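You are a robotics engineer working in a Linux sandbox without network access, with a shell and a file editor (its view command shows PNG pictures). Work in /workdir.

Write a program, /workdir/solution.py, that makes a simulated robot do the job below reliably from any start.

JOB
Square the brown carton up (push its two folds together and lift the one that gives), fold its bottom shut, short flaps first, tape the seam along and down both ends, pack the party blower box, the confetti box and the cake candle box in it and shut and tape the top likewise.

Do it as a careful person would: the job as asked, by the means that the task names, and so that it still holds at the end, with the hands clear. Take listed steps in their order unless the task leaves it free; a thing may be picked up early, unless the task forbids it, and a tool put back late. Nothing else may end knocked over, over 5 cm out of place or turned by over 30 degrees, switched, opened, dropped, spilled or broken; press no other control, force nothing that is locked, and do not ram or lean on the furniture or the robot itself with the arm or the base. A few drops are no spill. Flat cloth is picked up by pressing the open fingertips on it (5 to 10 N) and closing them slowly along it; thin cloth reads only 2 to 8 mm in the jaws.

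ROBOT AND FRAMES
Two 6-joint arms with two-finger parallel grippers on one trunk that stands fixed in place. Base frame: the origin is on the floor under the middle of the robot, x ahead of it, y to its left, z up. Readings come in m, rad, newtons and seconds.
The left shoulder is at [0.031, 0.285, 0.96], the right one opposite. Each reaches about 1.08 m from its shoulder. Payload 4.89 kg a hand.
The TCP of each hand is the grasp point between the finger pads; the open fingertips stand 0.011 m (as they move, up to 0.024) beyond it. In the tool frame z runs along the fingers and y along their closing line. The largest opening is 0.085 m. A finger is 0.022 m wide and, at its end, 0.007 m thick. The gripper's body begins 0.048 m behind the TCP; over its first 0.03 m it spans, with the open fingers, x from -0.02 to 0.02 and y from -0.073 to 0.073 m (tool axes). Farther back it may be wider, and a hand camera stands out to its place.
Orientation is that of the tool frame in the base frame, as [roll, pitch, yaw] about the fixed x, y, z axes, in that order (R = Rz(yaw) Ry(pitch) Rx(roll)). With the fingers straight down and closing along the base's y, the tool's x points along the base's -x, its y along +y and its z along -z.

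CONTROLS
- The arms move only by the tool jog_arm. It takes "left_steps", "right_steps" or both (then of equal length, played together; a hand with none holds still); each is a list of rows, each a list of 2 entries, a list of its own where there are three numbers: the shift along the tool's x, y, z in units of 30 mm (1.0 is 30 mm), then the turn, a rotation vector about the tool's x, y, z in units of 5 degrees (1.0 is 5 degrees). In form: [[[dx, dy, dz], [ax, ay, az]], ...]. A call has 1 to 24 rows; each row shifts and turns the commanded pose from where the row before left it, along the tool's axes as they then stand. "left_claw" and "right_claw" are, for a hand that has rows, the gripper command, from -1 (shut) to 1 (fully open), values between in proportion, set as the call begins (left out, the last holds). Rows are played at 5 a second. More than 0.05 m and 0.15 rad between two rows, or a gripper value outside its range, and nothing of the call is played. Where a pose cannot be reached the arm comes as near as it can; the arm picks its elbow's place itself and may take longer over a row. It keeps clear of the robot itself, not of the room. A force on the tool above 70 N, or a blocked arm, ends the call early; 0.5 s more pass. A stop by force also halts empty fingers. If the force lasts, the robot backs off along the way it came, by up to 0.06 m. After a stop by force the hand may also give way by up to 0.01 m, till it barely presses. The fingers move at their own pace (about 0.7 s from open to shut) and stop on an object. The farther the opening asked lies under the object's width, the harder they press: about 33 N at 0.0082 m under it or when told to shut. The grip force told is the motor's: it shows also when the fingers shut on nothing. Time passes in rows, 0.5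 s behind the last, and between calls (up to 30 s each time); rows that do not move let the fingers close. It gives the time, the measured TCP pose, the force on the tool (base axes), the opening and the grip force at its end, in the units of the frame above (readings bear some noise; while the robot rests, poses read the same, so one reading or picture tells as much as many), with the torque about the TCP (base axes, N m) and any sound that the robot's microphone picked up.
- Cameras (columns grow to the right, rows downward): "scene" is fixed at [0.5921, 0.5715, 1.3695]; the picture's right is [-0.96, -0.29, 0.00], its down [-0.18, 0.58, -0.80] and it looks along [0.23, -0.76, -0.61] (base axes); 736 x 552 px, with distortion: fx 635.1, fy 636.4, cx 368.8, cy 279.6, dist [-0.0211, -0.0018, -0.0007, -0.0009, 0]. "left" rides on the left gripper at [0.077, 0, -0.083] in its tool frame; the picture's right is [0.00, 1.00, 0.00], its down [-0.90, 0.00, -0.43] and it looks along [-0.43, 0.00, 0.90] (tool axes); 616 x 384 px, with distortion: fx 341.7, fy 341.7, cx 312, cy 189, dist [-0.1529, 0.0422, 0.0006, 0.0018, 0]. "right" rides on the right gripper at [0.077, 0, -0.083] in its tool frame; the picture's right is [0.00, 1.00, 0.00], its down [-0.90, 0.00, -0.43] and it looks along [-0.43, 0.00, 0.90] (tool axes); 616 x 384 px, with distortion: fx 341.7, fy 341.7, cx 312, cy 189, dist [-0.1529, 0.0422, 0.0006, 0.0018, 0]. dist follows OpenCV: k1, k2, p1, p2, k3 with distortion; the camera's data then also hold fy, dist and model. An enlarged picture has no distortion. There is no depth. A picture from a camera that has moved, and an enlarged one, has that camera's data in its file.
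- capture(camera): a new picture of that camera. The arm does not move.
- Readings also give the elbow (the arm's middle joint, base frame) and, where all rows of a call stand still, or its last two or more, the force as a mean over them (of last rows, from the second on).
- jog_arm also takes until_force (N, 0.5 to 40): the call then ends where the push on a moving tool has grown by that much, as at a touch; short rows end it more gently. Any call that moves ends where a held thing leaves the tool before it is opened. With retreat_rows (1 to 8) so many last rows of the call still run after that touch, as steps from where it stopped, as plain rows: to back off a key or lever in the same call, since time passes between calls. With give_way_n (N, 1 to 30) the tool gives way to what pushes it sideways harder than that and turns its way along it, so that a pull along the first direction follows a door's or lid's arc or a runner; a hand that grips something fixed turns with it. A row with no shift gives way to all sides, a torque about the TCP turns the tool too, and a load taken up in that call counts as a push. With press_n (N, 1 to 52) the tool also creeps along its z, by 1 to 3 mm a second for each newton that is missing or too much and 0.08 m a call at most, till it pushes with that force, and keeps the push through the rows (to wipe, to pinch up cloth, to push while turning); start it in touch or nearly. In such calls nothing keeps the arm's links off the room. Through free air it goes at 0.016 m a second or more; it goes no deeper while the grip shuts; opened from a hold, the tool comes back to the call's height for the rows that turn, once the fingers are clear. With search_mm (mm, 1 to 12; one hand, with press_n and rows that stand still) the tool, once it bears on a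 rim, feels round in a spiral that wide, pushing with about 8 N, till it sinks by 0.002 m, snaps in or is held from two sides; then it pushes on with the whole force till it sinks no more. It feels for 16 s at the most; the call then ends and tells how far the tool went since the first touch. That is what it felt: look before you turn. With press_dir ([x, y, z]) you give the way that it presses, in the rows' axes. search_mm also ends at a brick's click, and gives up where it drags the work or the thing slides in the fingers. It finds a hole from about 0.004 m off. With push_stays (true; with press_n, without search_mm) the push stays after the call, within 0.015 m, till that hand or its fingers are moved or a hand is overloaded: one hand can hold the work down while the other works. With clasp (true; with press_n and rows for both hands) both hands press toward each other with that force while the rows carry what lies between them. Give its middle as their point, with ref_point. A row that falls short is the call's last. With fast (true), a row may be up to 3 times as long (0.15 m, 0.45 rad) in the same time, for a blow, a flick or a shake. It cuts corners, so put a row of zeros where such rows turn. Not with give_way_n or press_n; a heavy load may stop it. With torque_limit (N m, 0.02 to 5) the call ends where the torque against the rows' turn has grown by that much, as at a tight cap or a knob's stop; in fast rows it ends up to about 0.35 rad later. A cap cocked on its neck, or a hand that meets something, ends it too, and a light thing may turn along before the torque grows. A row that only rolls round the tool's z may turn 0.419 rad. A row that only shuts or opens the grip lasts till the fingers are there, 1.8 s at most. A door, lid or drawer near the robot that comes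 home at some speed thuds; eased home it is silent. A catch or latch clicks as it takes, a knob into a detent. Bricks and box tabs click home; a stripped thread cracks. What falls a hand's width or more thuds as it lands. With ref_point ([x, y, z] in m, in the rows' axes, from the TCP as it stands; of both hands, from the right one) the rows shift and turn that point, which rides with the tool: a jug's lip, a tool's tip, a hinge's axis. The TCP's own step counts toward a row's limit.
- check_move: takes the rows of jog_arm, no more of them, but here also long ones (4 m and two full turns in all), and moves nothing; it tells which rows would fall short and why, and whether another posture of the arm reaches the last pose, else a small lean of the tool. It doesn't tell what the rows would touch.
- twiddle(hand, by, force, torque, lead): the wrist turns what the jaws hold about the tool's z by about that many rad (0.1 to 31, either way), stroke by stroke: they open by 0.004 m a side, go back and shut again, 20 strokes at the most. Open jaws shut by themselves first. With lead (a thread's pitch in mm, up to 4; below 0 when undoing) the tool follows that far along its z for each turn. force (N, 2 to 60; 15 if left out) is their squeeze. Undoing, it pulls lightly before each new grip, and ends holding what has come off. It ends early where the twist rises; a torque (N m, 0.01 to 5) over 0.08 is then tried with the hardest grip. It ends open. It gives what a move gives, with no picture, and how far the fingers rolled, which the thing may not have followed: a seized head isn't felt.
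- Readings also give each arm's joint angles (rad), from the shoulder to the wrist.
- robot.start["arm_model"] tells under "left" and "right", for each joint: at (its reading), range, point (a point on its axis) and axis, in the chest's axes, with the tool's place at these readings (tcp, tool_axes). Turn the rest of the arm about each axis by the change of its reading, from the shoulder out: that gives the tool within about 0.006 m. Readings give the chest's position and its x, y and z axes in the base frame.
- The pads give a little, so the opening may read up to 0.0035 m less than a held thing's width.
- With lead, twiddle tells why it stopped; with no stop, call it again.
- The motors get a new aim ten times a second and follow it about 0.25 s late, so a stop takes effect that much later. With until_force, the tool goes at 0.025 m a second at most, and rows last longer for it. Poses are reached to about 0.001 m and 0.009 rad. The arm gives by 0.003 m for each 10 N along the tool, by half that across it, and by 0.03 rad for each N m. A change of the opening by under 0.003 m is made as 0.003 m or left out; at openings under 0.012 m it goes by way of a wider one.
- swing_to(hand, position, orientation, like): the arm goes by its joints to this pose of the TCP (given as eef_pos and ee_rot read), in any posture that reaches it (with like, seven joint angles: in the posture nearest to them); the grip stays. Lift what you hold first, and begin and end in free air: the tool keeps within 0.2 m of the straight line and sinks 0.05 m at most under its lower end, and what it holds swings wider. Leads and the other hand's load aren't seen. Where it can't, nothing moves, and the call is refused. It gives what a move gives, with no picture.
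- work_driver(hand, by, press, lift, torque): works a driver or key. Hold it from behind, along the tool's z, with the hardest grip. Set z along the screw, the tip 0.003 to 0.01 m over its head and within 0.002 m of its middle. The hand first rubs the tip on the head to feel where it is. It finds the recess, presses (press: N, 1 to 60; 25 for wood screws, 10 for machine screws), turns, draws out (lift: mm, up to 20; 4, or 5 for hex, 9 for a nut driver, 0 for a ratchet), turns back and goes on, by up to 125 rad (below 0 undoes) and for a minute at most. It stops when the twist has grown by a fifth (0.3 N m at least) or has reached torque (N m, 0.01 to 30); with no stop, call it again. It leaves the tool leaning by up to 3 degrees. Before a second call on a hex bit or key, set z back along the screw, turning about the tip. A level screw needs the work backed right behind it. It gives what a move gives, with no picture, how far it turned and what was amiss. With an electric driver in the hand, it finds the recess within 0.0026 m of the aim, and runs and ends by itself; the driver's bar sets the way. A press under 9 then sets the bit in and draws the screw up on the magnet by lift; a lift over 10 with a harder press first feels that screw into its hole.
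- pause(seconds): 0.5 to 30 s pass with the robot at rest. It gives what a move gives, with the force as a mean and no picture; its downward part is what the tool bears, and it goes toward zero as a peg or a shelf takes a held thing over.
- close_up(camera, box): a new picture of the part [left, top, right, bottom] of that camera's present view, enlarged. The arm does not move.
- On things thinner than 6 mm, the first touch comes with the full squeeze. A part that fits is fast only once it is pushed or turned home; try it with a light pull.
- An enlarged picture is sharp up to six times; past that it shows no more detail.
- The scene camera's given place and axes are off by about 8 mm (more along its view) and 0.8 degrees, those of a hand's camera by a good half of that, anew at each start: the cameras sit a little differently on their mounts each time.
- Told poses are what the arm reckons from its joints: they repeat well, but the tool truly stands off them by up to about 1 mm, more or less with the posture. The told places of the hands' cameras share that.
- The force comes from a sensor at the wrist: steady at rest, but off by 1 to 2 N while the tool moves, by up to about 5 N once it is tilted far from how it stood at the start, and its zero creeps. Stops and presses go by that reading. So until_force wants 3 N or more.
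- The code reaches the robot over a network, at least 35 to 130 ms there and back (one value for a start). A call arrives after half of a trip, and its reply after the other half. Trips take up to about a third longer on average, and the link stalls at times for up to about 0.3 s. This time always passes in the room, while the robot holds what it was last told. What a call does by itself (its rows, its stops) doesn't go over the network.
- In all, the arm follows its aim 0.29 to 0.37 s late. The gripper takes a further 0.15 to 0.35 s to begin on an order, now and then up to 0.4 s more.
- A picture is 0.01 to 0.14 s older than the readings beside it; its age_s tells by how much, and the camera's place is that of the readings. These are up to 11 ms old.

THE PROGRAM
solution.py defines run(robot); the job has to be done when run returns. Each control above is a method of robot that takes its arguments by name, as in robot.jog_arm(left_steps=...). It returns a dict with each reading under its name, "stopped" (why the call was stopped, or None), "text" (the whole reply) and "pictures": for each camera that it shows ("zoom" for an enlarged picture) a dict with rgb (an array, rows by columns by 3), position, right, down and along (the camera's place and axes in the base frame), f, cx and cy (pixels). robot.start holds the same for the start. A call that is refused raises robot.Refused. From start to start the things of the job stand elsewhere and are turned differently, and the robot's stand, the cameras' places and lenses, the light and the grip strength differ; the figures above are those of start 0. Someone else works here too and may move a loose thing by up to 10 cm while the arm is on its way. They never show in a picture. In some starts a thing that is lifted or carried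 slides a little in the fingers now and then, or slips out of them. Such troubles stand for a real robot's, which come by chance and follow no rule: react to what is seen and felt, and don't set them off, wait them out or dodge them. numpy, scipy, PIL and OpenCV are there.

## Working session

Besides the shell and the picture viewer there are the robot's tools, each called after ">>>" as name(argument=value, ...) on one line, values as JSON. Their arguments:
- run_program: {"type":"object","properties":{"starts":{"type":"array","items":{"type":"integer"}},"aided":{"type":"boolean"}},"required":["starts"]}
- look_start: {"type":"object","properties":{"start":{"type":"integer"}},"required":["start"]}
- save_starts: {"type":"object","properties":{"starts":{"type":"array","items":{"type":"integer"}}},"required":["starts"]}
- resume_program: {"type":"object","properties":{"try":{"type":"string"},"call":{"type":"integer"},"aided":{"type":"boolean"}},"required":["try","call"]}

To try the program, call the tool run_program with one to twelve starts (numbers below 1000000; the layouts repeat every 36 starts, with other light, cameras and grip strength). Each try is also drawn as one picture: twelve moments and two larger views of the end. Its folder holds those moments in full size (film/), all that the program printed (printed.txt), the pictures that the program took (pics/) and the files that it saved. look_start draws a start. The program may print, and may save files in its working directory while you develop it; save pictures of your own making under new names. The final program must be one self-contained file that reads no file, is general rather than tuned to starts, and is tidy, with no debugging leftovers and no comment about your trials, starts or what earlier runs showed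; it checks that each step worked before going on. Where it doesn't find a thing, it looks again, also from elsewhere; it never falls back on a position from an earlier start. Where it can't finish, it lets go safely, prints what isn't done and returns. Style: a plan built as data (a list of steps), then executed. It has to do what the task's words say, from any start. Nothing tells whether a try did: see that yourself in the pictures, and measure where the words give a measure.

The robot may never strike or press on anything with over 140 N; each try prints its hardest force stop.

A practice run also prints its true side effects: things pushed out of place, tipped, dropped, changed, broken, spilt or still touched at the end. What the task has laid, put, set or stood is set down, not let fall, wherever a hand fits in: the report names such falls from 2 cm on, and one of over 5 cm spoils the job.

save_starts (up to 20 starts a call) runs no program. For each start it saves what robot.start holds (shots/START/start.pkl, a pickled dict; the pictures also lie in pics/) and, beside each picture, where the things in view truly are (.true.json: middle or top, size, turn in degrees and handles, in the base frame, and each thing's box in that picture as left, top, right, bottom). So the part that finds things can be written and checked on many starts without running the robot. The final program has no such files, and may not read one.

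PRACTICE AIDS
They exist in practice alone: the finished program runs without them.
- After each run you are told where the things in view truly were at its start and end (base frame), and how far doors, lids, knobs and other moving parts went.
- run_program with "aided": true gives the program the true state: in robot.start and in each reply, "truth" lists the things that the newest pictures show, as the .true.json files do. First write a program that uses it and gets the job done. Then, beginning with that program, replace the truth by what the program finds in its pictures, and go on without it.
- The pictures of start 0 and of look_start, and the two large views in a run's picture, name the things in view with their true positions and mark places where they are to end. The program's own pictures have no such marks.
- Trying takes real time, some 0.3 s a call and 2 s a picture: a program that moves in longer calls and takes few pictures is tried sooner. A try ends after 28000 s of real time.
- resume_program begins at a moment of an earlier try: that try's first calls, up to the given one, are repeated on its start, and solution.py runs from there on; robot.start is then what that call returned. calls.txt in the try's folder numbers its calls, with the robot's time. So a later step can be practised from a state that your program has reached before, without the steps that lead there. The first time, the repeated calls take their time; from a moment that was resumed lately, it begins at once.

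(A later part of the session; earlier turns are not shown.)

```bash
cd /workdir; sed -n 1,340p src/f_steps.py
```

```text
# ---------------------------------------------------------------- opening the carton

WORK_HEADING = 50.0
OPENED = 25.0
PINCH_DEPTH = 0.012
TIP_HEADING, TIP_LEAN, TIP_PITCH = 30.0, 30.0, 50.0


def sides(poses):
    """Turns a list of {hand: pose} into {hand: list of poses}."""
    return {hand: [pair[hand] for pair in poses] for hand in poses[0]}


def best_place(job, carton, places, room):
    """Of (x, y, heading, cost), the cheapest place that leaves this room beside the other things."""
    def cost(place):
        block = carton.at(flat_pose(*place[:3])).block
        gaps = [min(gap_between(block, thing) for thing in things) for things in (job.world.left_things(), job.world.right_things())]
        return place[3] + sum(200 * max(0.0, want - gap) ** 2 / want for want, gap in zip(room, gaps))
    return flat_pose(*min(places, key=cost)[:3])


def fold_pose(frame, way, y, z=0.0, lean=0.0):
    """The open fingers against the lying carton's left (way 1) or right (way -1) fold."""
    return frame @ aim((0, y, z + 0.003 + 0.011 * sin(lean)), (0, -way * sin(lean), -cos(lean)), (0, way, 0), fingertip(0.05))


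def flat_place(job):
    """Where the flat carton leaves room for a hand at each fold, in reach of both."""
    world, fold, places = job.world, (LONG + SHORT) / 2 + 0.023, []
    for x, y, heading in product(np.arange(0.755, 0.84, 0.025), np.arange(-0.38, -0.09, 0.01), (0, -10, 10)):
        frame = flat_pose(x, y, heading)
        left = [joints_for("left", fold_pose(frame, 1, fold - advance, 0, lean)) for advance, lean in ((0.055, 0), (0.11, 20))]
        if x > world.edge + 0.1 and all(angles is not None and angles[2] > 0.4 for angles in left):
            room = min(room_for_hand(fold_pose(frame, way, way * fold), world.left_things() + world.right_things()) for way in (1, -1))
            places.append((x, y, heading, abs(y + 0.25) + 2 * abs(x - 0.78) + 0.005 * abs(heading) + 20 * max(0.0, 0.02 - room)))
    return best_place(job, world.carton, places, (0.03, 0.03))


def lay_ready(job):
    """Slides the flat carton to where both hands can get at its folds."""
    arms, world = job.arms, job.world
    for _ in range(5):
        carton, goal = world.carton, flat_place(job)
        far, angle = apart(carton.frame, goal)
        if carton.corner > OPENED or (far < 0.015 and angle < 4):
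            return

        def tips(frame, height):
            return {"left": aim(apply(frame, (-0.07, 0.14, height)), (0.3, -0.3, -1), (-1, 0, 0), fingertip(0) + 0.004),
                    "right": aim(apply(frame, (-0.02, -0.14, height)), (0, 0, -1), (-1, 0, 0), fingertip(0))}
        for hand, pose in tips(carton.frame, 0.07).items():
            arms.travel(hand, pose, grip=0)
        arms.follow(**tips(carton.frame, 0.02))
        arms.push(11, 0.03, left=-UP, right=-UP)
        sunk = {hand: arms.aimed[hand][2, 3] - pose[2, 3] for hand, pose in tips(carton.frame, 0).items()}
        way = [tips(blend(carton.frame, goal, share), 0) for share in np.linspace(0, 1, 7)[1:]]
        arms.follow(step=0.012, rest=1, **{hand: [shift(z=sunk[hand]) @ pose for pose in poses] for hand, poses in sides(way).items()})
        arms.nudge(left=0.07 * UP, right=0.07 * UP)
        job.see_carton(carton.at(goal))
    raise Trouble("the flat carton does not come to lie ready")


def square_up(job):
    """Pushes the two folds together and lifts the one that gives till the walls stand square."""
    arms, carton = job.arms, job.world.carton
    if carton.corner > OPENED:
        return
    frame, across = carton.frame, carton.frame[:3, 1]
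    fold = LONG / 2 + carton.skew + 0.011
    for hand, way in zip(HANDS, (1, -1)):
        arms.travel(hand, fold_pose(frame, way, way * (fold + 0.012), 0.1), grip=0.05)
    arms.approach(left=fold_pose(frame, 1, fold + 0.012), right=fold_pose(frame, -1, -fold - 0.012))
    arms.push(7, 0.03, left=-across, right=across)
    left, right = (apply(inverse(frame), arms.pose(hand)[:3, 3])[1] for hand in HANDS)

    def folds(corner, squeeze):
        closed = SHORT * (1 - cos(corner))
        advance = min(closed, 0.08)
        return {"left": fold_pose(frame, 1, left - advance - squeeze, 0, np.clip((corner - 35) / 2, 0, 20)),
                "right": fold_pose(frame, -1, right + closed - advance + squeeze, SHORT * (sin(corner) - sin(carton.corner)))}
    arms.follow(step=0.008, **folds(carton.corner, 0.0145))
    rise = [(4, 0.0145), (7, 0.01), (11, 0.0065), (18, 0.0035), (30, 0.001)] + [(corner, 0) for corner in range(40, 91, 10)]
    arms.follow(step=0.008, swing=3.5, **sides([folds(*stage) for stage in rise if stage[0] > carton.corner]))
    back = [folds(corner, 0)["right"] for corner in range(80, 39, -10)]
    arms.follow(step=0.015, right=back + [shift(*-0.025 * across) @ back[-1], shift(*-0.035 * across + 0.08 * UP) @ back[-1]])
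    arms.nudge(left=0.02 * across + 0.01 * UP)
    arms.nudge(left=0.05 * across + 0.16 * UP)
    floor = left - 0.011 - 0.08 - LONG / 2
    job.see_carton(carton.at(frame @ shift(y=floor - SHORT / 2 * cos(42)), corner=42.0))
    if job.world.carton.corner <= OPENED:
        raise Trouble("the carton has not opened")


def pinch_pose(carton, lean=0.0, back=0.0):
    """The hand on the middle of the back wall's flap, leaning outward."""
    point = (carton.half_depth, -carton.skew, WALL / 2 + FLAP - PINCH_DEPTH + back)
    return carton.body @ aim(point, (-sin(lean), 0, -cos(lean)), (0, -1, 0))


def pinch(job, pose, free):
    """Takes the flap with the right hand, coming from a free pose."""
    arms = job.arms
    arms.travel("right", free, grip=0.055)
    arms.approach(right=pose)
    arms.take("right", 0, 0.0015, 0.014, "the flap")
    job.world.held.add("carton")


def let_go_of_flap(job):
    job.arms.release("right", 0.05)
    job.arms.nudge(right=0.07 * UP)
    job.world.held.discard("carton")


def work_place(job):
    """Where the standing carton is in reach of both hands, clear of the other things and of a hand that takes a box."""
    world = job.world
    standing = replace(world.carton, corner=90.0, lying=False, flaps=(0.0,) * 4)
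    x, places = max(0.7, world.edge + 0.1), []
    for y in np.arange(-0.32, -0.17, 0.01):
        spread = standing.at(flat_pose(x, y, WORK_HEADING), flaps=(-36.0, 0.0, -36.0, 0.0)).plates()
        rooms = [max(room_for_hand(grip, spread) for grip in box_grips(name, box)[:2]) for name, box in world.boxes.items()]
        places.append((x, y, WORK_HEADING, abs(y + 0.2) + 5 * standing.sealed * max(0.0, 0.025 - min(rooms))))
    return best_place(job, standing, places, (0.035, 0.03))


def stand_up(job):
    """Takes the carton by its back wall's flap, the roof's as it lies, and stands it at the work place with that flap on top."""
    arms, world, carton = job.arms, job.world, job.world.carton
    goal = carton.at(work_place(job), lying=False)

    def stands_there():
        far, angle = apart(world.carton.frame, goal.frame)
        return not world.carton.lying and far < 0.035 and angle < 12
    if stands_there():
        return
    lean = (16 if carton.sealed else 22) * carton.lying
    start = shift(z=0.004 * carton.lying) @ pinch_pose(carton, lean)
    pinch(job, start, shift(*0.06 * carton.body[:3, 2]) @ start)
    world.other_states = [goal]
    hand, half = inverse(carton.block.pose) @ pinch_pose(carton), carton.block.half

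    def hanging(frame, pitch):
        """The hand's pose where the carton, tipped up by that much, hangs just clear of the things on the table."""
        return frame @ shift(z=half[0] * cos(pitch) + half[2] * sin(pitch) + 0.03) @ turn(y=pitch - 90) @ hand
    midway, first = blend(carton.frame, replace(goal, heading=carton.heading).frame, 0.7), lean if carton.lying else 90
    way = [hanging(blend(carton.frame, midway, share), first + (90 - first) * share) for share in np.linspace(0, 1, 9)]
    arms.follow(step=0.02, swing=4.5, right=way + [hanging(goal.frame, 90)], rest=2)
    arms.follow(step=0.003, until=4, right=shift(z=-0.003) @ pinch_pose(goal))
    let_go_of_flap(job)
    job.see_carton(goal, carton)
    if not stands_there():
        raise Trouble("the carton does not stand at the work place")


def fork_pose(carton, back=0.0):
    """The left hand's open fingers astride the corner between the front wall and the left wall."""
    half = carton.corner / 2
    inward = np.array([sin(half), -cos(half), 0])
    depth = (0.015 * cos(half) - CARD / 2) / sin(half) - back
    point = np.array([-carton.half_depth, LONG / 2 + carton.skew, 0.02]) + depth * inward
    return carton.body @ aim(point, inward * sin(58) - UP * cos(58), -inward, fingertip(0.03) - 0.007)


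def true_up(job):
    """Shears the standing carton past square so that it springs back to square."""
    arms, farthest = job.arms, 130.0
    for _ in range(4):
        carton = job.world.carton
        if carton.corner > 85:
            return
        pinch(job, pinch_pose(carton), pinch_pose(carton, back=0.07))
        arms.travel("left", fork_pose(carton, 0.07), grip=0.03)
        arms.approach(left=fork_pose(carton))

        def stages(start, end):
            return sides([{"left": fork_pose(replace(carton, corner=corner)), "right": pinch_pose(replace(carton, corner=corner), back=0.002)}
                          for corner in np.linspace(start, end, 12)])
        arms.follow(step=0.012, rest=2, **stages(carton.corner, farthest))
        arms.follow(step=0.015, **stages(farthest, 90))
        arms.follow(left=fork_pose(replace(carton, corner=90.0), 0.08))
        let_go_of_flap(job)
        job.see_carton(replace(carton, corner=90.0))
        farthest = min(150.0, farthest + 1.3 * (90 - job.world.carton.corner))
    raise Trouble("the carton does not stay square")


# ---------------------------------------------------------------- folding the flaps

def flap_pose(carton, wall, fold, radius, lean, sway=0.0, face=1):
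    """The shut fingertips on the outer (face 1) or inner (face -1) side of a flap that is folded so far."""
    out = np.array([(-1, 0, 0), (0, 1, 0), (1, 0, 0), (0, -1, 0)][wall], float)
    hinge = out * SHORT / 2 + UP * carton.rim if wall in (FRONT, BACK) else out * LONG / 2 + UP * (carton.rim - 0.004)
    normal = face * (out * cos(fold) + UP * sin(fold))
    along = -UP - out * sin(lean) / cos(lean) - np.cross(UP, out) * sin(sway) / cos(sway)
    bulk = 0.002 + np.abs(normal @ aim((0, 0, 0), along, out)[:3, :2]) @ (0.01, 0.006)
    return carton.frame @ aim(hinge + radius * (UP * cos(fold) - out * sin(fold)) + bulk * normal, along, out, fingertip(0))


def sweep_flaps(job, pair, folds):
    """Brings both hands down to the first fold, takes them through the others and lifts them off."""
    arms = job.arms
    for hand, pose in pair(folds[0]).items():
        arms.travel(hand, pose @ shift(z=-0.045), grip=0)
    arms.approach(**pair(folds[0]))
    for start, end in zip(folds, folds[1:]):
        arms.follow(step=0.015, rest=1, **sides([pair(fold) for fold in np.linspace(start, end, 2 + int(abs(end - start) / 7))]))
    arms.follow(**{hand: arms.aimed[hand] @ shift(z=-0.05) for hand in HANDS})


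def long_flap_poses(carton, radius, face):
    return lambda fold: {"left": flap_pose(carton, BACK, fold, radius, 25, 30, face), "right": flap_pose(carton, FRONT, fold, radius, 25, 0, face)}


def spread_long_flaps(job):
    """Bends both long flaps outward, so that the hand and its camera fit in between."""
    for farthest in (-65, -80):
        carton = job.world.carton
        sweep_flaps(job, long_flap_poses(carton, 0.056, -1), (max(carton.flaps[FRONT], carton.flaps[BACK]) + 22, farthest, -10))
        job.see_carton(replace(carton, flaps=(-33.0, carton.flaps[LEFT], -33.0, carton.flaps[RIGHT])))
        if max(job.world.carton.flaps[FRONT], job.world.carton.flaps[BACK]) < -22:
            return
    raise Trouble("the long flaps do not stay spread")


def fold_short_flaps(job):
    """Folds both short flaps well into the carton, so that they spring back to level."""
    for deepest in (165, 172, 172):
        carton = job.world.carton

        def pair(fold):
            return {"left": flap_pose(carton, LEFT, fold, 0.058, np.clip(165 - fold, 5, 25)),
                    "right": flap_pose(carton, RIGHT, fold, 0.058, np.interp(fold, (20, 80, 130, 160), (3, 14, 14, 5)))}
        sweep_flaps(job, pair, (min(carton.flaps[LEFT], carton.flaps[RIGHT], 60) - 22, deepest, 70))
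        job.see_carton(replace(carton, flaps=(carton.flaps[FRONT], 92.0, carton.flaps[BACK], 92.0)))
        if min(job.world.carton.flaps[LEFT], job.world.carton.flaps[RIGHT]) > 83:
            return
    raise Trouble("the short flaps do not stay down")


def fold_long_flaps(job):
    """Folds both long flaps down on the short ones; they spring half way back."""
    carton = job.world.carton
    sweep_flaps(job, long_flap_poses(carton, 0.05, 1), (min(carton.flaps[FRONT], carton.flaps[BACK]) - 24, 95, 30))
    job.see_carton(replace(carton, flaps=(45.0, carton.flaps[LEFT], 45.0, carton.flaps[RIGHT])))
    if min(job.world.carton.flaps[FRONT], job.world.carton.flaps[BACK]) < 28:
        raise Trouble("the long flaps are not folded")


# ---------------------------------------------------------------- taping

TAPE_DOWN = 0.058


def set_down(job, hand, name, grip, opening, height):
    """Lowers the held thing till it touches, with the hand at about that pose, lets go and lifts the hand by that height."""
    arms = job.arms
    arms.follow(**{hand: shift(z=height) @ grip})
    arms.approach(8, **{hand: shift(z=0.02) @ grip})
    arms.follow(step=0.003, until=4, **{hand: shift(z=-0.005) @ grip})
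    arms.release(hand, opening)
    job.world.held.discard(name)
    arms.follow(step=0.02, **{hand: shift(z=height) @ grip})


def resting_at(frame, points):
    """That frame, raised or lowered till the lowest of these points of it touches the table."""
    return shift(z=TABLE - apply(frame, points)[:, 2].min()) @ frame


def grip_gun(job, in_gun, width):
    """Grips the gun's handle, with the hand at that pose in the gun's frame or twisted a little for its reach, and lifts it."""
    arms, world = job.arms, job.world
    nominal = world.gun @ in_gun

    def way(twist):
        grip = shift(*nominal[:3, 3]) @ turn(z=twist) @ pose_of(axes=nominal[:3, :3])
        return [shift(z=height) @ grip for height in (0.14, 0.07, 0.0)]
    poses = next((way(twist) for twist in sorted(range(-14, 15), key=abs) if reaches("right", way(twist))), None)
    if poses is None:
        raise Trouble("the tape gun is out of reach")
    arms.travel("right", poses[0], grip=width + 0.038)
    arms.follow(right=poses[1])
    arms.approach(right=poses[2])
    arms.take("right", 0, width - 0.003, width + 0.006, "the tape gun's handle")
    world.held.add("gun")
    arms.load["right"] = np.column_stack([apply(inverse(in_gun), GUN_BALLS[:, :3]), GUN_BALLS[:, 3]])
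    if world.gun_home is None:
        world.gun_home = poses[2] @ inverse(in_gun)
    return poses[0]


def turn_gun_flat(job):
    """Takes the gun that stands on its edge to its place and leans it over there till it settles on its side."""
    arms, world = job.arms, job.world
    if world.gun[2, 2] < -0.7:
        raise Trouble("the tape gun lies upside down")
    way = np.sign(world.gun[2, 1])
    in_gun = GUN_HOLD @ turn(x=-90 * way) @ turn(y=-30) @ turn(x=180)
    lifted = grip_gun(job, in_gun, 0.036)
    leaning = resting_at(world.gun_home @ shift(*GUN_MIDDLE) @ turn(x=48 * way) @ shift(*-GUN_MIDDLE), np.vstack(SOLIDS["gun"]))

    def put_down():
        arms.travel("right", shift(z=0.1) @ leaning @ in_gun)
        set_down(job, "right", "gun", leaning @ in_gun, 0.08, 0.1)
    job.put_down = put_down
    arms.follow(step=0.02, right=lifted)
    put_down()
    job.survey()


def take_gun(job):
    arms, world = job.arms, job.world
    job.see_gun()
    if world.gun[2, 2] < 0.7:
        raise Trouble("the tape gun does not lie flat")
    lifted = grip_gun(job, GUN_GRIP, 0.022)

    def put_down():
        arms.travel("right", shift(z=0.14) @ world.gun_home @ GUN_GRIP)
        in_hand = job.gun_in_hand()
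        set_down(job, "right", "gun", world.gun_home @ (GUN_GRIP if in_hand is None else inverse(in_hand)), 0.06, 0.12)
        world.gun = world.gun_home
    job.put_down = put_down
    job.gauge_gun()
    arms.follow(step=0.02, right=lifted)


def right_the_gun(job):
    if "gun" not in job.world.held and job.world.gun[2, 2] < 0.7:
        turn_gun_flat(job)
        if job.world.gun[2, 2] < 0.7:
            raise Trouble("the tape gun has not settled on its side")


def put_gun_back(job):
    world = job.world
```

```bash
cd /workdir; sed -n 341,660p src/f_steps.py
```

```text
    def is_back():
        far, angle = apart(world.gun @ shift(*GUN_MIDDLE), world.gun_home @ shift(*GUN_MIDDLE))
        return "gun" not in world.held and far < 0.02 and angle < 10
    right_the_gun(job)
    if not is_back():
        if "gun" not in world.held:
            take_gun(job)
        job.put_down()
        job.see_gun()
    if not is_back():
        raise Trouble("the tape gun is not back in its place")
    world.gun_home = None


def tape_seam(job):
    """Holds the long flaps shut with the left hand and tapes up one end, along the seam and down the other end."""
    right_the_gun(job)
    arms, carton = job.arms, job.world.carton
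    frame, top, end = carton.frame, carton.rim + CARD / 2, LONG / 2 + CARD / 2
    along, grip = frame[:3, 1], GUN_GRIP

    def astride(height, opening):
        return frame @ aim((0, 0.07, top + 0.007 + height), (0, -sin(40), -cos(40)), (0, 1, 0), fingertip(opening))

    def beside(height):
        return frame @ aim((0.06, -0.03, top + 0.006 + height), (-0.55, -0.7, -1), (1, 0, 0), fingertip(0))

    def gun(y, z, lean):
        axes = np.column_stack([(0, 0, -1), (0, -1, 0), (-1, 0, 0)])
        return frame @ pose_of((0, y, top + z), axes) @ turn(z=lean) @ grip

    def roller():
        """Where the roller is aimed, along the seam and over the top."""
        return apply(inverse(frame), (arms.aimed["right"] @ inverse(grip))[:3, 3])[1:] - (0, top)

    arms.travel("left", astride(0.11, 0.075), grip=0.075)
    free = {"left": arms.force("left")}
    arms.follow(step=0.012, left=astride(0.03, 0.075))
    arms.follow(step=0.005, grips={"left": 0.05}, left=astride(0.002, 0.05))
    arms.push(22, 0.03, zero=free, left=-UP)
    job.see_carton(replace(carton, flaps=(90.0,) * 4), keep_left=True)
    if apart(frame, job.world.carton.frame)[0] > 0.015:
        raise Trouble("the carton has moved from under the hand")
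    frame = job.world.carton.frame
    job.world.other_states = [replace(job.world.carton, flaps=carton.flaps)]
    take_gun(job)

    arms.travel("right", gun(-end - 0.07, 0.07, 0))
    in_hand = job.gun_in_hand()
    if in_hand is None or apart(grip, inverse(in_hand))[1] > 7:
        raise Trouble("the tape gun has swivelled in the fingers")
    grip = inverse(in_hand)
    arms.follow(step=0.02, right=[gun(-end - 0.045, -0.02, 0), gun(-end - ROLLER - 0.012, -TAPE_DOWN + 0.006, 0)], rest=1)
    arms.push(8, 0.045, give=0.002, right=along)
    arms.follow(step=0.006, right=gun(roller()[0], -0.009, 0))
    arms.follow(step=0.008, right=[gun(-end - ROLLER - 0.004, -0.009, 0), gun(-end - ROLLER, 0.018, 0), gun(-end + 0.007, 0.018, 0)], rest=1)
    arms.push(12, 0.03, right=-UP)
    pressed = roller()[1]
    arms.follow(step=0.008, right=gun(0.02, pressed, 0))

    arms.follow(left=[shift(*0.03 * along + 0.04 * UP) @ arms.aimed["left"], shift(*0.05 * frame[:3, 0]) @ beside(0.06)], grips={"left": 0})
    arms.follow(step=0.015, left=beside(0.006), rest=1)
    arms.push(22, 0.03, left=-UP)

    arms.follow(step=0.008, right=gun(end - 0.007, pressed, 0))
    arms.follow(step=0.008, right=[gun(end - 0.007, 0.018, 0), gun(end + ROLLER + 0.006, 0.018, 65), gun(end + ROLLER + 0.008, -0.011, 65)], rest=1)
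    arms.push(8, 0.04, give=0.0007, right=-along)
    wall = roller()[0]
    arms.follow(step=0.006, right=gun(wall, -TAPE_DOWN, 65))
    arms.follow(swing=4, right=gun(wall, -TAPE_DOWN, 30), rest=1)
    arms.follow(step=0.015, right=[gun(end + 0.035, -TAPE_DOWN, 55), gun(end + 0.06, 0.06, 45)])
    arms.nudge(left=0.08 * UP + 0.04 * frame[:3, 0])
    arms.retire("left")


def check_tape(job):
    """Looks that the flaps stay shut and that the tape runs along the seam and down both ends."""
    views = job.see_carton(job.world.carton, *job.world.other_states)
    carton = job.world.carton
    if min(carton.flaps) < 80:
        raise Trouble("the flaps do not stay shut")
    for ends in ((("right", -125, 35), ("left", 90, 35)), (("left", 120, 45), ("right", -100, 45))):
        for hand, azimuth, elevation in ends:
            job.arms.retire(other_than(hand))
            end = apply(carton.frame, (0, np.sign(azimuth) * LONG / 2, carton.rim - 0.03))
            views.append(job.look(hand, end, carton.heading + azimuth, elevation, 0.29))
        gaps = tape_gaps(views, carton)
        if not gaps:
            return
    raise Trouble("no tape shows on " + ", ".join(gaps))


# ---------------------------------------------------------------- turning over and packing

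# Grips on a box as the hand's lean and its place along the box. Those for packing centre the hand and its camera over it.
PACKING_GRIP = ((0, -0.02), (11, 0.0), (21, 0.014))
ANY_GRIP = PACKING_GRIP + ((-12, -0.004), (-24, -0.008))


def tip_over(job):
    """Clasps the carton by its short walls and lays it down with the open end toward the robot."""
    arms, carton = job.arms, job.world.carton
    if carton.lying:
        return
    opening, along = 0.05, carton.frame[:3, 1]
    lying = carton.at(flat_pose(max(carton.x, 0.74), carton.y, TIP_HEADING), corner=180 - carton.corner, flaps=(0.0,) * 4, lying=True, sealed=True)

    def fingers(way, lean, pitch, back, tip):
        point = (0, way * (LONG / 2 + CARD / 2 + 0.011 * cos(lean) + back), 0)
        return aim(point, (cos(lean) * sin(pitch), -way * sin(lean), -cos(lean) * cos(pitch)), (0, way, 0), tip)

    def clasp(share, back=0.0, height=0.0):
        """The left hand's two fingertips turn the carton; the right hand's shut ones are its pivot."""
        level = blend(carton.frame, lying.frame, share) @ shift(z=carton.middle + (lying.middle - carton.middle) * share + height)
        return {"left": level @ fingers(1, TIP_LEAN, TIP_PITCH - 90 * share, back, fingertip(opening) - 0.004),
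                "right": level @ fingers(-1, 22, 30 - 30 * share, back, fingertip(0) - 0.004)}
    for hand, width in zip(HANDS, (opening, 0)):
        arms.travel(hand, clasp(0, 0.03, 0.07)[hand], grip=width)
    arms.approach(**sides([clasp(0, 0.03), clasp(0, 0.008)]))
    arms.push(9, 0.03, left=-along, right=along)
    squeeze = np.mean([(arms.aimed[hand] - clasp(0)[hand])[:3, 3] @ along * way for hand, way in zip(HANDS, (1, -1))])
    job.world.held.add("carton")
    job.world.other_states = [lying]
    way = [clasp(share, squeeze, 0.025 + 0.04 * sin(180 * share)) for share in np.linspace(0, 1, 13)]
    arms.follow(step=0.012, swing=4, **sides(way))
    arms.follow(step=0.006, rest=1, **clasp(1, squeeze))
    arms.follow(step=0.01, **clasp(1, 0.02))
    arms.follow(**clasp(1, 0.035, 0.09))
    job.world.held.discard("carton")
    job.see_carton(lying, carton)
    if not job.world.carton.lying:
        raise Trouble("the carton has not tipped over")


def box_grips(name, pose, styles=ANY_GRIP):
    """The ways to take a box across its width."""
    box, _, width, height = as_it_lies(name, pose)
    return [box @ aim((end * ahead, 0, height / 2 - 0.016), (end * sin(lean), 0, -cos(lean)), (end, 0, 0), fingertip(width))
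            for (lean, ahead), end in product(styles, (1, -1))]


def room_for_hand(grip, blocks, opening=0.08):
    """The least gap between these blocks and a hand that comes down to this grip."""
    hand = gripper_balls(opening)
    points = np.vstack([apply(shift(z=height) @ grip, hand[:, :3]) for height in (0, 0.05, 0.1)])
    return min((distance_to(block, points) - np.tile(hand[:, 3], 3)).min() for block in blocks)


def reach_to_spare(hand, grip):
    """A margin, much like a gap, that is above 0 where the arm gets down to this grip without being stretched out."""
    way = [shift(z=0.1) @ grip, grip]
    return 0.1 * (min(joints_for(hand, pose)[2] for pose in way) - 0.3) if reaches(hand, way) else 0.0


def best_grip(world, hand, name, box, styles=ANY_GRIP):
    """The grip on a box lying there with the most room and reach to spare, and that margin."""
    around = world.carton.plates() + world.boxes_besides(name)
    best = (None, 0.0)
    for rank, grip in enumerate(box_grips(name, box, styles)):
        margin = min(reach_to_spare(hand, grip), 0.012 - 0.0003 * rank)
        if margin > best[1]:
            best = max(best, (grip, min(margin, room_for_hand(grip, around) - 0.003)), key=lambda found: found[1])
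    return best


def pick_box(job, hand, name, grip):
    """Takes the box with about that grip and lifts it. Returns its pose in the tool frame."""
    arms, world = job.arms, job.world
    height = 0.1 + 0.12 * world.in_carton(world.boxes[name])
    arms.travel(hand, shift(z=height) @ grip, grip=0.08)
    job.see_box(hand, name)
    box = world.boxes[name]
    grip = min(box_grips(name, box), key=lambda other: apart(grip, other)[1])
    _, length, width, _ = as_it_lies(name, box)
    arms.follow(step=0.02, **{hand: shift(z=height - 0.05) @ grip})
    arms.approach(6, **{hand: grip})
    arms.take(hand, width - 0.004, width - 0.0033, width + 0.004, "the " + name)
    world.held.add(name)
    in_hand = inverse(grip) @ box
    arms.load[hand] = balls(apply(in_hand, (0.025 - length / 2, 0, 0.005)), apply(in_hand, (length / 2 - 0.025, 0, 0.005)), 0.027, 3)
    job.put_down = lambda: set_box_down(job, hand, name, in_hand, box, height)
    arms.follow(step=0.02, **{hand: shift(z=height) @ grip})
    return in_hand


def set_box_down(job, hand, name, in_hand, place, height, most_slide=np.inf):
    arms = job.arms
    arms.travel(hand, shift(z=height) @ place @ inverse(in_hand))
    slide = box_slide(job.view(hand), name, arms.pose(hand), in_hand)
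    if abs(slide) > most_slide:
        raise Trouble(f"the {name} sits askew in the fingers")
    grip = place @ shift(-slide * (abs(slide) > 0.004)) @ inverse(in_hand)
    job.world.boxes[name] = place
    set_down(job, hand, name, grip, arms.opening(hand) + 0.017, height)


def relay_place(world, hand, name, in_hand, roll):
    """A free place on the table or the board where this hand can set the box, rolled by that much, and the right hand can take it."""
    half, board, others = np.array(BOXES[name]) / 2, Block(world.board, np.array(BOARD) / 2), world.boxes_besides(name)
    around = others + world.carton.plates()
    rolled = shift(z=half[1] * sin(roll) + half[2] * (cos(roll) - 1)) @ turn(x=roll)

    def margins(box, on_board):
        """What that place has to spare, the quickest to reckon first."""
        yield 0.2 * world.inside_table(footprint(box))
        for other in others + [board] * (not on_board):
            yield gap_between(box, other) - 0.01
        grip = box.pose @ rolled @ inverse(in_hand)
        yield reach_to_spare(hand, grip)
        yield room_for_hand(grip, around) - 0.003
        yield best_grip(world, "right", name, box.pose, PACKING_GRIP)[1]
    most, best = 0.0, None
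    for spacing, angle in ((0.025, 30), (0.012, 15)):
        for x, y, heading in product(np.arange(world.edge + 0.25, world.edge, -spacing), np.arange(-0.125, 0.25, spacing), range(0, 360, angle)):
            box = Block(flat_pose(x, y, heading, TABLE + half[2]), half)
            on_board = np.all(np.abs(apply(inverse(world.board), corners_of(box)))[:, :2] < board.half[:2])
            box = Block(shift(z=BOARD[2] * on_board) @ box.pose, half)
            if all(margin > most for margin in margins(box, on_board)):
                most, best = min(margins(box, on_board)), box.pose @ rolled
        if best is not None:
            return best
    raise Trouble(f"there is no place to set the {name} down")


def rake_way(world, name):
    """A hand, its pose with the fingertips on the box, and the pull that brings the box best toward where it can be taken."""
    box, others, plates = world.boxes[name], world.boxes_besides(name), world.carton.plates()
    top, inside, floor = box[:3, 3] + UP * as_it_lies(name, box)[3] / 2, world.in_carton(box), world.floor_under(box)
    goal = world.carton.frame[:2, 3] if inside else (world.edge + 0.13, 0.1)
    fences = others + plates[::3] + [Block(world.board, np.array(BOARD) / 2)] * int(floor == 0)

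    def gap(pull):
        block = box_block(name, shift(*pull) @ box)
        return min([0.005, world.inside_table(footprint(block))] + [gap_between(block, fence) for fence in fences])

    def worth(pull):
        end = shift(*pull) @ box
        return max(best_grip(world, hand, name, end)[1] for hand in HANDS) - 0.02 * np.linalg.norm(end[:2, 3] - goal) - 0.02 * np.linalg.norm(pull)
    pulls = [far * np.array([cos(way), sin(way), 0]) for way, far in product(range(0, 360, 20), (0.02, 0.04, 0.065, 0.09))]
    pulls = [pull for pull in pulls if all(gap(share * pull) >= gap(0 * pull) - 0.001 for share in (0.3, 0.6, 1))
             and (inside or world.floor_under(shift(*pull + 0.012 * unit(pull)) @ box) == floor)]
    for pull, lean, way, hand in product(sorted(pulls, key=worth, reverse=True), (20, 0, 40), range(0, 360, 30), HANDS):
        away = np.array([cos(way), sin(way), 0])
        touch = aim(top, away * sin(lean) - UP * cos(lean), -away, fingertip(0) + 0.004)
        if all(reach_to_spare(hand, pose) > 0.01 and room_for_hand(pose, others + plates, 0.0) > 0.003 for pose in (touch, shift(*pull) @ touch)):
            return hand, touch, pull
    raise Trouble(f"no hand gets at the {name}")


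def rake(job, name):
    """Draws a box along with a fingertip on its top."""
    arms, height = job.arms, 0.1 + 0.12 * job.world.in_carton(job.world.boxes[name])
    hand, touch, pull = rake_way(job.world, name)
    arms.retire(other_than(hand))
    arms.travel(hand, shift(z=height) @ touch, grip=0)
    arms.follow(**{hand: shift(z=height - 0.05) @ touch})
    arms.approach(6, **{hand: shift(z=0.012) @ touch})
    arms.push(4, 0.03, **{hand: -UP})
    arms.nudge(step=0.008, **{hand: pull})
    arms.nudge(**{hand: height * UP})
    job.survey()


def lies_packed(world, name):
    """Whether the box lies flat on the stack in the middle of the carton, where the short flaps swing clear of it."""
    box = inverse(world.carton.frame) @ world.boxes[name]
    return box[2, 2] > 0.7 and abs(box[0, 3]) < 0.022 and abs(box[1, 3]) + abs(box[1, 0]) * BOXES[name][0] / 2 < 0.012


def pack(job, name):
    """Sets a box on the stack in the carton. Where the right hand cannot take it as it lies, it is first laid ready for it."""
    arms, world = job.arms, job.world
    for _ in range(8):
        if lies_packed(world, name):
            world.packed.append(name)
            del world.boxes[name]
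            job.see_carton(world.carton)
            return
        grips = [(hand, styles, best_grip(world, hand, name, world.boxes[name], styles)[0])
                 for hand, styles in (("right", PACKING_GRIP), ("left", ANY_GRIP), ("right", ANY_GRIP))]
        hand, styles, grip = next((way for way in grips if way[2] is not None), grips[0])
        if grip is None:
            rake(job, name)
            continue
        arms.retire(other_than(hand))
        in_hand = pick_box(job, hand, name, grip)
        if world.boxes[name][2, 2] < 0.7:
            set_box_down(job, hand, name, in_hand, relay_place(world, hand, name, in_hand, 45), 0.1)
            job.survey()
        elif styles == ANY_GRIP:
            set_box_down(job, hand, name, in_hand, relay_place(world, hand, name, in_hand, 0), 0.1)
        else:
            place = world.carton.frame @ shift(z=world.stack + BOXES[name][2] / 2) @ turn(z=180 * (in_hand[0, 0] > 0))
            set_box_down(job, hand, name, in_hand, place, 0.205 - world.stack, most_slide=0.012)
            job.see_box(hand, name)
    raise Trouble(f"the {name} does not come to lie in the carton")


def let_go(job):
    """Sets down what the hands still hold and takes them away."""
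    arms, world = job.arms, job.world
    arms.forget_aims()
    if "carton" in world.held and arms.holding:
        arms.follow(step=0.003, until=4, right=shift(z=-0.04) @ arms.aimed["right"])
        arms.release("right", 0.05)
    if not arms.holding:
        world.held.clear()
    for hand in HANDS:
        arms.back_off(hand)
    for hand in list(arms.holding):
        arms.retire(other_than(hand))
        job.put_down()
    arms.retire(*HANDS)
```

```bash
cd /workdir; cat src/d_vision.py
```

```text
# ---------------------------------------------------------------- seeing

CORNERS = np.array(list(product((-1.0, 1.0), repeat=3)))
TABLE_MIDDLE = CORNERS * (0.15, 0.42, 0) + (0.84, -0.18, TABLE)
# The table's colour as the logarithms of red to green, of blue to green and of green; the things' by hue and strength.
MINT = (-0.19, -0.05, 5.25)
TINTS = {"party blower box": (181, 11, 0.4, 0.55), "confetti box": (-83, 11, 0.4, 0.55), "cake candle box": (36, 5, 0.15, 0.25),
         "tape": (-58, 16, 0.58, 0.72)}


def ramp(value, low, high):
    return np.clip((value - low) / (high - low), 0, 1)


def corners_of(block):
    return apply(block.pose, CORNERS * block.half)


def sample(image, pixels):
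    """An image's values at (column, row) places, given as an array of rows by columns by 2."""
    return cv2.remap(image, pixels.astype(np.float32), None, cv2.INTER_LINEAR)


# How far a hand camera sits off its told place (m, degrees), and a matrix that weighs changes of that.
Mount = namedtuple("Mount", "error weight")
TOLD_MOUNT = Mount(np.zeros(6), np.diag(1 / np.array([0.004] * 3 + [0.45] * 3)))


class View:
    """A picture without its distortion. Its colours are told by hue, strength and light.

    The table is the gauge for them: its colour here is added to the swatches, those of this camera's earlier pictures.
    """

    def __init__(self, picture, swatches):
        self.told = self.pose = pose_of(picture["position"], np.column_stack([picture[axis] for axis in ("right", "down", "along")]))
        lens = np.array([[picture["f"], 0, picture["cx"]], [0, picture.get("fy", picture["f"]), picture["cy"]], [0, 0, 1]])
        self.focal, self.centre = 0.92 * picture["f"], lens[:2, 2]
        wider = np.array([[self.focal, 0, self.centre[0]], [0, self.focal, self.centre[1]], [0, 0, 1]])
        layers = np.dstack([picture["rgb"], np.ones(picture["rgb"].shape[:2])]).astype(np.float32)
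        layers = cv2.undistort(layers, lens, np.array(picture.get("dist", np.zeros(5)), float), None, wider)
        self.rgb = cv2.GaussianBlur(layers[..., :3], (0, 0), 0.7)
        red, green, blue = np.log(self.rgb + 4).transpose(2, 0, 1)
        u, v = red - green, blue - green
        mint = (u + v < -0.13) & (u > -0.42) & (np.abs(v) < 0.22) & (green > 4.2) & (self.cover([TABLE_MIDDLE]) > 0)
        if mint.mean() > 0.02:
            swatches.append((np.median(u[mint]), np.median(v[mint]), np.percentile(green[mint], 75)))
        gauge = np.median(swatches or [MINT], axis=0)
        u, v = u - gauge[0] + MINT[0], v - gauge[1] + MINT[1]
        self.hue, self.strength, self.light = np.degrees(np.arctan2(v, u)), np.hypot(u, v), green - gauge[2]
        black = ramp(self.light, -1.0, -1.3) * ramp(self.strength, 0.25, 0.15)
        self.telling = np.float32(cv2.erode(np.float32(layers[..., 3] > 0.99), np.ones((5, 5))) * (1 - black))

    def remounted(self, error):
        """The same picture for a camera that sits off its told place by that much."""
        view = copy(self)
        view.pose = self.told @ shift(*error[:3]) @ turn(*error[3:])
        return view

    def pixels(self, points):
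        local = apply(inverse(self.pose), points)
        return local[..., :2] / np.maximum(local[..., 2:], 0.01) * self.focal + self.centre

    def on_level(self, pixels, height, frame=np.eye(4)):
        """Where the rays through these pixels meet that height of a frame."""
        pose = inverse(frame) @ self.pose
        rays = np.insert((np.asarray(pixels) - self.centre) / self.focal, 2, 1, axis=-1) @ pose[:3, :3].T
        return pose[:3, 3] + rays * (height - pose[2, 3]) / np.minimum(rays[..., 2:], -1e-3)

    def cover(self, solids):
        """The mask of the picture that these convex solids, each given by its corners, would fill."""
        mask = np.zeros(self.rgb.shape[:2], np.uint8)
        pixels = np.clip(self.pixels(np.vstack(solids)) * 8, -30000, 30000).astype(np.int32)
        for part in np.split(pixels, np.cumsum([len(solid) for solid in solids])[:-1]):
            cv2.fillConvexPoly(mask, cv2.convexHull(part), 1, shift=3)
        return mask

    def tinted(self, hue, width, weak, strong):
        return ramp(np.abs(wrap(self.hue - hue)), 1.4 * width, width) * ramp(self.strength, weak, strong)

    def colour(self, name):
        """How much each pixel has the colour of that thing, from 0 to 1."""
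        if name == "table":
            return self.tinted(-162, 22, 0.08, 0.13) * ramp(self.strength, 0.5, 0.38)
        if name == "board":
            return self.tinted(-62, 18, 0.12, 0.17) * ramp(self.strength, 0.42, 0.34) * ramp(self.light, -0.7, -0.5)
        if name == "carton":
            return self.tinted(-55, 22, 0.2, 0.3) * (1 - ramp(self.strength, 0.42, 0.33) * ramp(self.light, -0.5, -0.35))
        if name == "gun":
            return np.maximum(self.colour("tape"), self.tinted(-4, 14, 0.3, 0.5))
        return self.tinted(*TINTS[name])

    def evidence(self, name):
        """Maps that are 1 where a pixel speaks for that thing, -1 against it and 0 where it tells nothing; a box's second is for its label."""
        own = self.colour(name)
        if name in BOXES:
            table = self.colour("table") * ramp(self.light, 0.15, 0.05)
            against = np.maximum.reduce([self.colour(other) for other in ("board", "carton", *BOXES) if other != name] + [table])
        else:
            against = np.maximum(self.colour("table"), 0.15) if name == "board" else 1.0
        body = np.float32((own - (1 - own) * against) * self.telling)
        return [body, -body - np.float32(0.5 * own)] if name in BOXES else [body]


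def blobs(views, name, height, most=3):
    """Where the largest patches of a thing's colour lie, taken to be at that height."""
    places = []
    for view in views:
        mask = cv2.morphologyEx(np.uint8(view.colour(name) * view.telling > 0.5), cv2.MORPH_CLOSE, np.ones((9, 9)))
        _, _, stats, centres = cv2.connectedComponentsWithStats(mask)
        largest = [k for k in 1 + np.argsort(-stats[1:, cv2.CC_STAT_AREA])[:most] if stats[k, cv2.CC_STAT_AREA] > 60]
        places += [view.on_level(centres[k], height)[:2] for k in largest]
    return [place for place in places if 0.53 < place[0] < 1.15 and -0.85 < place[1] < 0.5]


Fit = namedtuple("Fit", "thing score match")


HUB, HANDLE_FRONT = np.array([-0.1035, 0.059, 0.024]), -0.162
SOLIDS = {"gun": [CORNERS * (0.066, 0.011, 0.018) + (-0.229, 0.033, 0),
                  np.array([HUB + (0.0535 * cos(angle), 0.0535 * sin(angle), z) for angle in range(0, 360, 12) for z in (0, -0.048)])],
          "board": [CORNERS * BOARD / 2]}


def solids_of(name, thing):
    """For each map of a thing's evidence, the convex solids that should cover it."""
    if name == "carton":
        return [[corners_of(plate) for plate in thing.plates()]]
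    if name in BOXES:
        body, label = corners_of(box_block(name, thing)), apply(thing, CORNERS * BOXES[name] * (0.42, 0.23, 0.23))
        return [[body], [label * (1, 1, 0) + UP * body[:, 2].max()]]
    return [[apply(thing, solid) for solid in SOLIDS[name]]]


def fit_shape(views, name, placed, starts, steps, tries=3):
    """Climbs from the best starts to the values for which the thing, as placed(values) has it, covers the most evidence.

    The match is the share of its picture that has its colour, in the second best view or the only one.
    """
    maps = [view.evidence(name) for view in views]

    def tally(values, views=views, maps=maps):
        shape = solids_of(name, placed(values))
        masks = [(image, view.cover(solids)) for view, layers in zip(views, maps) for image, solids in zip(layers, shape)]
        return sum(cv2.mean(image, mask)[0] * cv2.countNonZero(mask) for image, mask in masks)

    def climb(values):
        best, scale = tally(values), 1.0
        while scale > 0.04:
            before = best
            for step in np.vstack([np.diag(steps), -np.diag(steps)]) * scale:
                while (score := tally(values + step)) > best:
                    values, best = values + step, score
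            scale *= 0.5 if best == before else 1.0
        matches = [tally(values, [view], [[np.maximum(layers[0], 0)]]) / max(400.0, tally(values, [view], [[view.telling]]))
                   for view, layers in zip(views, maps)]
        return Fit(placed(values), best, sorted(matches)[-2:][0])
    starts = sorted(np.array(starts, float), key=lambda values: -tally(values))
    return max((climb(values) for values in starts[:tries]), key=lambda fit: fit.score, default=Fit(None, 0.0, 0.0))


def steepness(view, pixels, normals, reach):
    """Along lines through the pixels, in half pixels: their places, and how fast the colour changes there."""
    lines = pixels[:, None] + np.arange(-reach, reach + 0.1, 0.5)[:, None] * normals[:, None]
    return lines, np.linalg.norm(sample(view.rgb, lines + 0.7 * normals[:, None]) - sample(view.rgb, lines - 0.7 * normals[:, None]), axis=2)


def outline_marks(view, plates, reach):
    """Points on the carton's outline as (plate, place in it), with their normals and where the picture has that edge."""
    marks, normals = [], []
    for index, plate in enumerate(plates):
        seen = view.pixels(corners_of(plate))
        hull = cv2.convexHull(np.float32(seen), returnPoints=False).ravel()
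        for a, b in zip(hull, np.roll(hull, -1)):
            side = seen[b] - seen[a]
            for share in np.arange(4, np.hypot(*side) - 4, 4) / np.hypot(*side):
                marks.append((index, *(CORNERS[a] + share * (CORNERS[b] - CORNERS[a])) * plate.half))
                normals.append(unit((side[1], -side[0])))
    marks, normals = np.array(marks), np.array(normals)
    lines, steep = steepness(view, view.pixels(marked_points(plates, marks)), normals, reach)
    brown, beside = np.float32(view.colour("carton")), 2.5 * normals[:, None]
    step = sample(brown, lines - beside) - sample(brown, lines + beside)
    rows, best = np.arange(len(marks)), np.argmax(steep * ramp(step, 0.3, 0.7), axis=1)
    around = np.clip(best[:, None] + np.arange(-2, 3), 0, steep.shape[1] - 1)
    pull = steep[rows[:, None], around] - steep[rows[:, None], around].min(axis=1, keepdims=True) + 1e-6
    edges = np.einsum("nk,nkd->nd", pull / pull.sum(axis=1, keepdims=True), lines[rows[:, None], around])
    outside = lines[:, [steep.shape[1] // 2]] + beside
    bare = sample(view.cover([corners_of(plate) for plate in plates]), outside)[:, 0] == 0
    told = sample(view.telling, outside + beside)[:, 0] > 0.8
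    good = bare & told & (step[rows, best] > 0.6)
    return marks[good], normals[good], edges[good], np.sum(bare & told)


def marked_points(plates, marks):
    poses = np.array([plate.pose for plate in plates])[marks[:, 0].astype(int)]
    return np.einsum("nij,nj->ni", poses[:, :3, :3], marks[:, 1:]) + poses[:, :3, 3]


def fit_outline(views, carton, mount):
    """Fits the carton's outline and with it the camera's mount. Returns both and the share of the outline that shows."""
    first = np.array([carton.x, carton.y, carton.heading, carton.corner, *carton.flaps])
    slack = np.array([0.02, 0.02, 5, 5 if carton.corner > 10 else 0.1, 2, 2, 2, 2])

    def shaped(values):
        return replace(carton, x=values[0], y=values[1], heading=values[2], corner=values[3], flaps=tuple(values[4:8]))

    def misses(values):
        plates = shaped(values).plates()
        return np.concatenate([np.sum((view.remounted(values[8:]).pixels(marked_points(plates, marks)) - edges) * normals, axis=1)
                               for view, (marks, normals, edges, _) in zip(views, found)])

    def residuals(values):
        miss = misses(values)
        soft = np.sign(miss) * np.sqrt(np.log1p((miss / 0.8) ** 2)) * 0.5
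        return np.concatenate([soft, (values[:8] - first) / slack, mount.weight @ (values[8:] - mount.error)])
    values = np.concatenate([first, mount.error])
    for reach in (9, 5, 3):
        found = [outline_marks(view.remounted(values[8:]), shaped(values).plates(), reach) for view in views]
        result = least_squares(residuals, values, x_scale=np.concatenate([slack, [0.004] * 3, [0.45] * 3]), ftol=1e-4)
        values = result.x
    spread = np.linalg.inv(result.jac.T @ result.jac)[8:, 8:]
    share = np.sum(np.abs(misses(values)) < 1.5) / max(100, sum(marks[3] for marks in found))
    return shaped(values), Mount(values[8:], np.linalg.cholesky(np.linalg.inv(spread)).T), share


def hidden(view, points, blocks):
    """Which points lie behind one of the blocks."""
    behind = np.zeros(len(points), bool)
    for block in blocks:
        eye, way = apply(inverse(block.pose), view.pose[:3, 3]), (points - view.pose[:3, 3]) @ block.pose[:3, :3] + 1e-9
        a, b = (-block.half - eye) / way, (block.half - eye) / way
        enter = np.minimum(a, b).max(axis=1)
        behind |= (enter < np.maximum(a, b).min(axis=1)) & (enter < 0.99)
    return behind


def fit_flaps(views, carton):
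    """Tries each flap at all folds, for the one where its free edge shows and the card's colour is covered best."""
    maps = [view.evidence("carton")[0] for view in views]

    def folded(wall, fold):
        return replace(carton, flaps=carton.flaps[:wall] + (fold,) + carton.flaps[wall + 1:])

    def score(wall, fold):
        plates = folded(wall, fold).plates()
        solids, flap = [corners_of(plate) for plate in plates], plates.pop(3 * wall + 1)
        edge = apply(flap.pose, np.linspace((-0.9, 0, 1), (0.9, 0, 1), 24) * flap.half)
        total = -0.04 * abs(fold - carton.flaps[wall])
        for view, image in zip(views, maps):
            pixels = view.pixels(edge)
            normals = np.tile(unit((pixels[-1] - pixels[0])[::-1] * (1, -1)), (len(edge), 1))
            lines, steep = steepness(view, pixels, normals, 2)
            contrast = (steep / (sample(view.rgb, lines).mean(axis=2) + 15)).max(axis=1)
            shown = ~hidden(view, edge, plates) & (sample(view.telling, lines).max(axis=1) > 0.5)
            total += np.sum(np.clip(contrast / 0.15 - 1, -1, 1)[shown]) + np.sum(image * view.cover(solids)) / 60
        return total
    for wall, folds in ((FRONT, range(-60, 92, 3)), (BACK, range(-60, 92, 3)), (LEFT, range(-21, 130, 3)), (RIGHT, range(-21, 130, 3))):
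        carton = folded(wall, max([carton.flaps[wall], *map(float, folds)], key=lambda fold: score(wall, fold)))
    return carton


def find_carton(views, guess, mount, starts):
    """The carton near the guess or one of these (x, y, heading), as fit_outline gives it."""
    def shaped(values):
        return replace(guess, x=values[0], y=values[1], heading=values[2], corner=float(np.clip(values[3], 2, 178)))
    starts = [(guess.x + x, guess.y + y, guess.heading) for x, y in product((0, -0.06, 0.06), repeat=2)] + list(starts)
    carton = fit_shape(views, "carton", shaped, [(*start, guess.corner) for start in starts], (0.012, 0.012, 5, 6), tries=2).thing
    if not carton.lying and min(carton.flaps) < 80:
        carton = fit_flaps(views, carton)
    return fit_outline(views, carton, mount)


def find_table(views):
    """The x of the table's near edge and the y of its left end."""
    xs, ys = np.arange(0.4, 0.8, 0.0025), np.arange(-0.5, 0.4, 0.005)
    grid = np.stack([*np.meshgrid(xs, ys), np.full((len(ys), len(xs)), TABLE)], axis=-1)
    maps = [np.float32((2 * np.maximum(view.colour("table"), view.colour("carton")) - 1) * view.telling) for view in views]
    votes = np.sign(sum(sample(image, view.pixels(grid)) for view, image in zip(views, maps)))
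    edge = np.argmin(np.cumsum(votes[ys < 0.2].sum(axis=0)))
    return xs[edge], ys[np.argmax(np.cumsum(np.percentile(votes[:, edge:edge + 28], 70, axis=1)))]


def find_resting(views, name, rests, places):
    """The best fit of a thing that lies in one of these rests near one of these (x, y, heading)."""
    fits = [fit_shape(views, name, lambda values: flat_pose(*values) @ rest, places, (0.008, 0.008, 6)) for rest in rests]
    return max(fits, key=lambda fit: fit.score)


def all_ways(places, period=180):
    return [(x, y, heading) for x, y in places for heading in range(0, period, 20)]


def search(views, name, rests, period=180):
    """The best fit of a thing at any group of patches of its colour."""
    places, fits = blobs(views, name, TABLE + 0.03), [Fit(None, 0.0, 0.0)]
    while places:
        near = [np.linalg.norm(place - places[0]) < 0.12 for place in places]
        fits.append(find_resting(views, name, rests, all_ways(compress(places, near), period)))
        places = list(compress(places, np.logical_not(near)))
    return max(fits, key=lambda fit: fit.score * min(fit.match, 0.3))


def box_rests(name, floor):
    """A box flat and on its side, at that height over the table."""
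    return [shift(z=floor + BOXES[name][2] / 2), shift(z=floor + BOXES[name][1] / 2) @ turn(x=90)]


# Flat, upside down, on its edge with the roll down and with the roll up.
GUN_RESTS = [shift(z=height) @ turn(y=nod) @ turn(x=roll) @ shift(*-GUN_MIDDLE)
             for height, nod, roll in ((GUN_HEIGHT, 0, 0), (GUN_HEIGHT, 0, 180), (0.0526, -20.7, -90), (0.047, -6.6, 90))]


def box_slide(view, name, tool, in_hand):
    """How far a held box lies along its length from where it was gripped."""
    fit = fit_shape([view], name, lambda values: tool @ in_hand @ shift(values[0], 0, values[1]) @ turn(y=values[2]),
                    [(x, 0, nod) for x, nod in product(np.arange(-0.03, 0.031, 0.01), (0, -8, 8))], (0.003, 0.003, 2))
    return (inverse(tool @ in_hand) @ fit.thing)[0, 3] if fit.match > 0.3 else 0.0


def gun_marks(view, gun):
    """Pixels on the dark ring round the held gun's hub, and on the front of its handle."""
    spokes = view.pixels(apply(gun, [HUB + np.outer(np.linspace(0.024, 0.052, 200), (cos(angle), sin(angle), 0)) for angle in range(90, 271, 10)]))
    light = cv2.GaussianBlur(sample(view.rgb.sum(axis=2), spokes), (41, 1), 5)
    lines = view.pixels(apply(gun, [np.linspace((-0.185, y, 0.018), (-0.145, y, 0.018), 200) for y in (0.03, 0.033, 0.036)]))
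    red = sample(np.float32(view.tinted(-4, 14, 0.3, 0.5)), lines)
    return (spokes[np.arange(len(spokes)), light.argmin(axis=1)], lines[np.arange(len(lines)), np.cumsum(red - 0.5, axis=1).argmax(axis=1)])


def gun_gauge(view, gun, marks):
    """What these marks measure on a gun in that pose: the ring's radii and where the handle ends."""
    ring, front = (view.on_level(pixels, height, gun) for pixels, height in zip(marks, (HUB[2], 0.018)))
    return np.concatenate([np.linalg.norm(ring - HUB, axis=1), front[:, 0]])


def slid_gun(view, tool, in_hand, gauge, slack=(0.006, 0.006, 5)):
    """The gun in the tool frame after a slide between the pads, for which it measures that gauge, and how far it misses."""
    def slid(values):
        return shift(values[0], 0, values[1]) @ turn(y=values[2]) @ in_hand

    def residuals(values):
        return np.concatenate([(gun_gauge(view, tool @ slid(values), marks) - gauge) / 0.0004, values / slack])
    values = np.zeros(3)
    for _ in range(3):
        marks = gun_marks(view, tool @ slid(values))
        values = least_squares(residuals, values, x_scale=slack, loss="soft_l1").x
    return slid(values), 0.0004 * np.median(np.abs(residuals(values)))


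def tape_gaps(views, carton):
    """The parts of the seam, and of the walls under its ends, on which none of these views shows tape."""
    top, end = carton.rim + CARD / 2, LONG / 2 + CARD / 2
    parts = {f"stretch {k + 1} of the seam": (np.linspace((0, y - 0.015, top), (0, y + 0.015, top), 9), UP) for k, y in enumerate((-0.08, -0.04, 0, 0.04, 0.08))}
    for name, way in (("the left end", 1), ("the right end", -1)):
        parts[name] = (np.linspace((0, way * end, top - 0.014), (0, way * end, top - 0.034), 9), (0, way, 0))

    def shows(view, line, normal):
        strips = apply(carton.frame, [line + (x, 0, 0) for x in (-0.007, 0.007, -0.052, 0.052)])
        if unit(view.pose[:3, 3] - strips.mean(axis=(0, 1))) @ carton.frame[:3, :3] @ normal < 0.3:
            return False
        strength, light = (np.median(sample(image, view.pixels(strips)), axis=1) for image in (view.strength, view.light))
        return np.all((strength[:2] > strength[2:].min() + 0.2) | (light[:2] > light[2:].max() + 0.25))
    return [name for name, part in parts.items() if not any(shows(view, *part) for view in views)]
```

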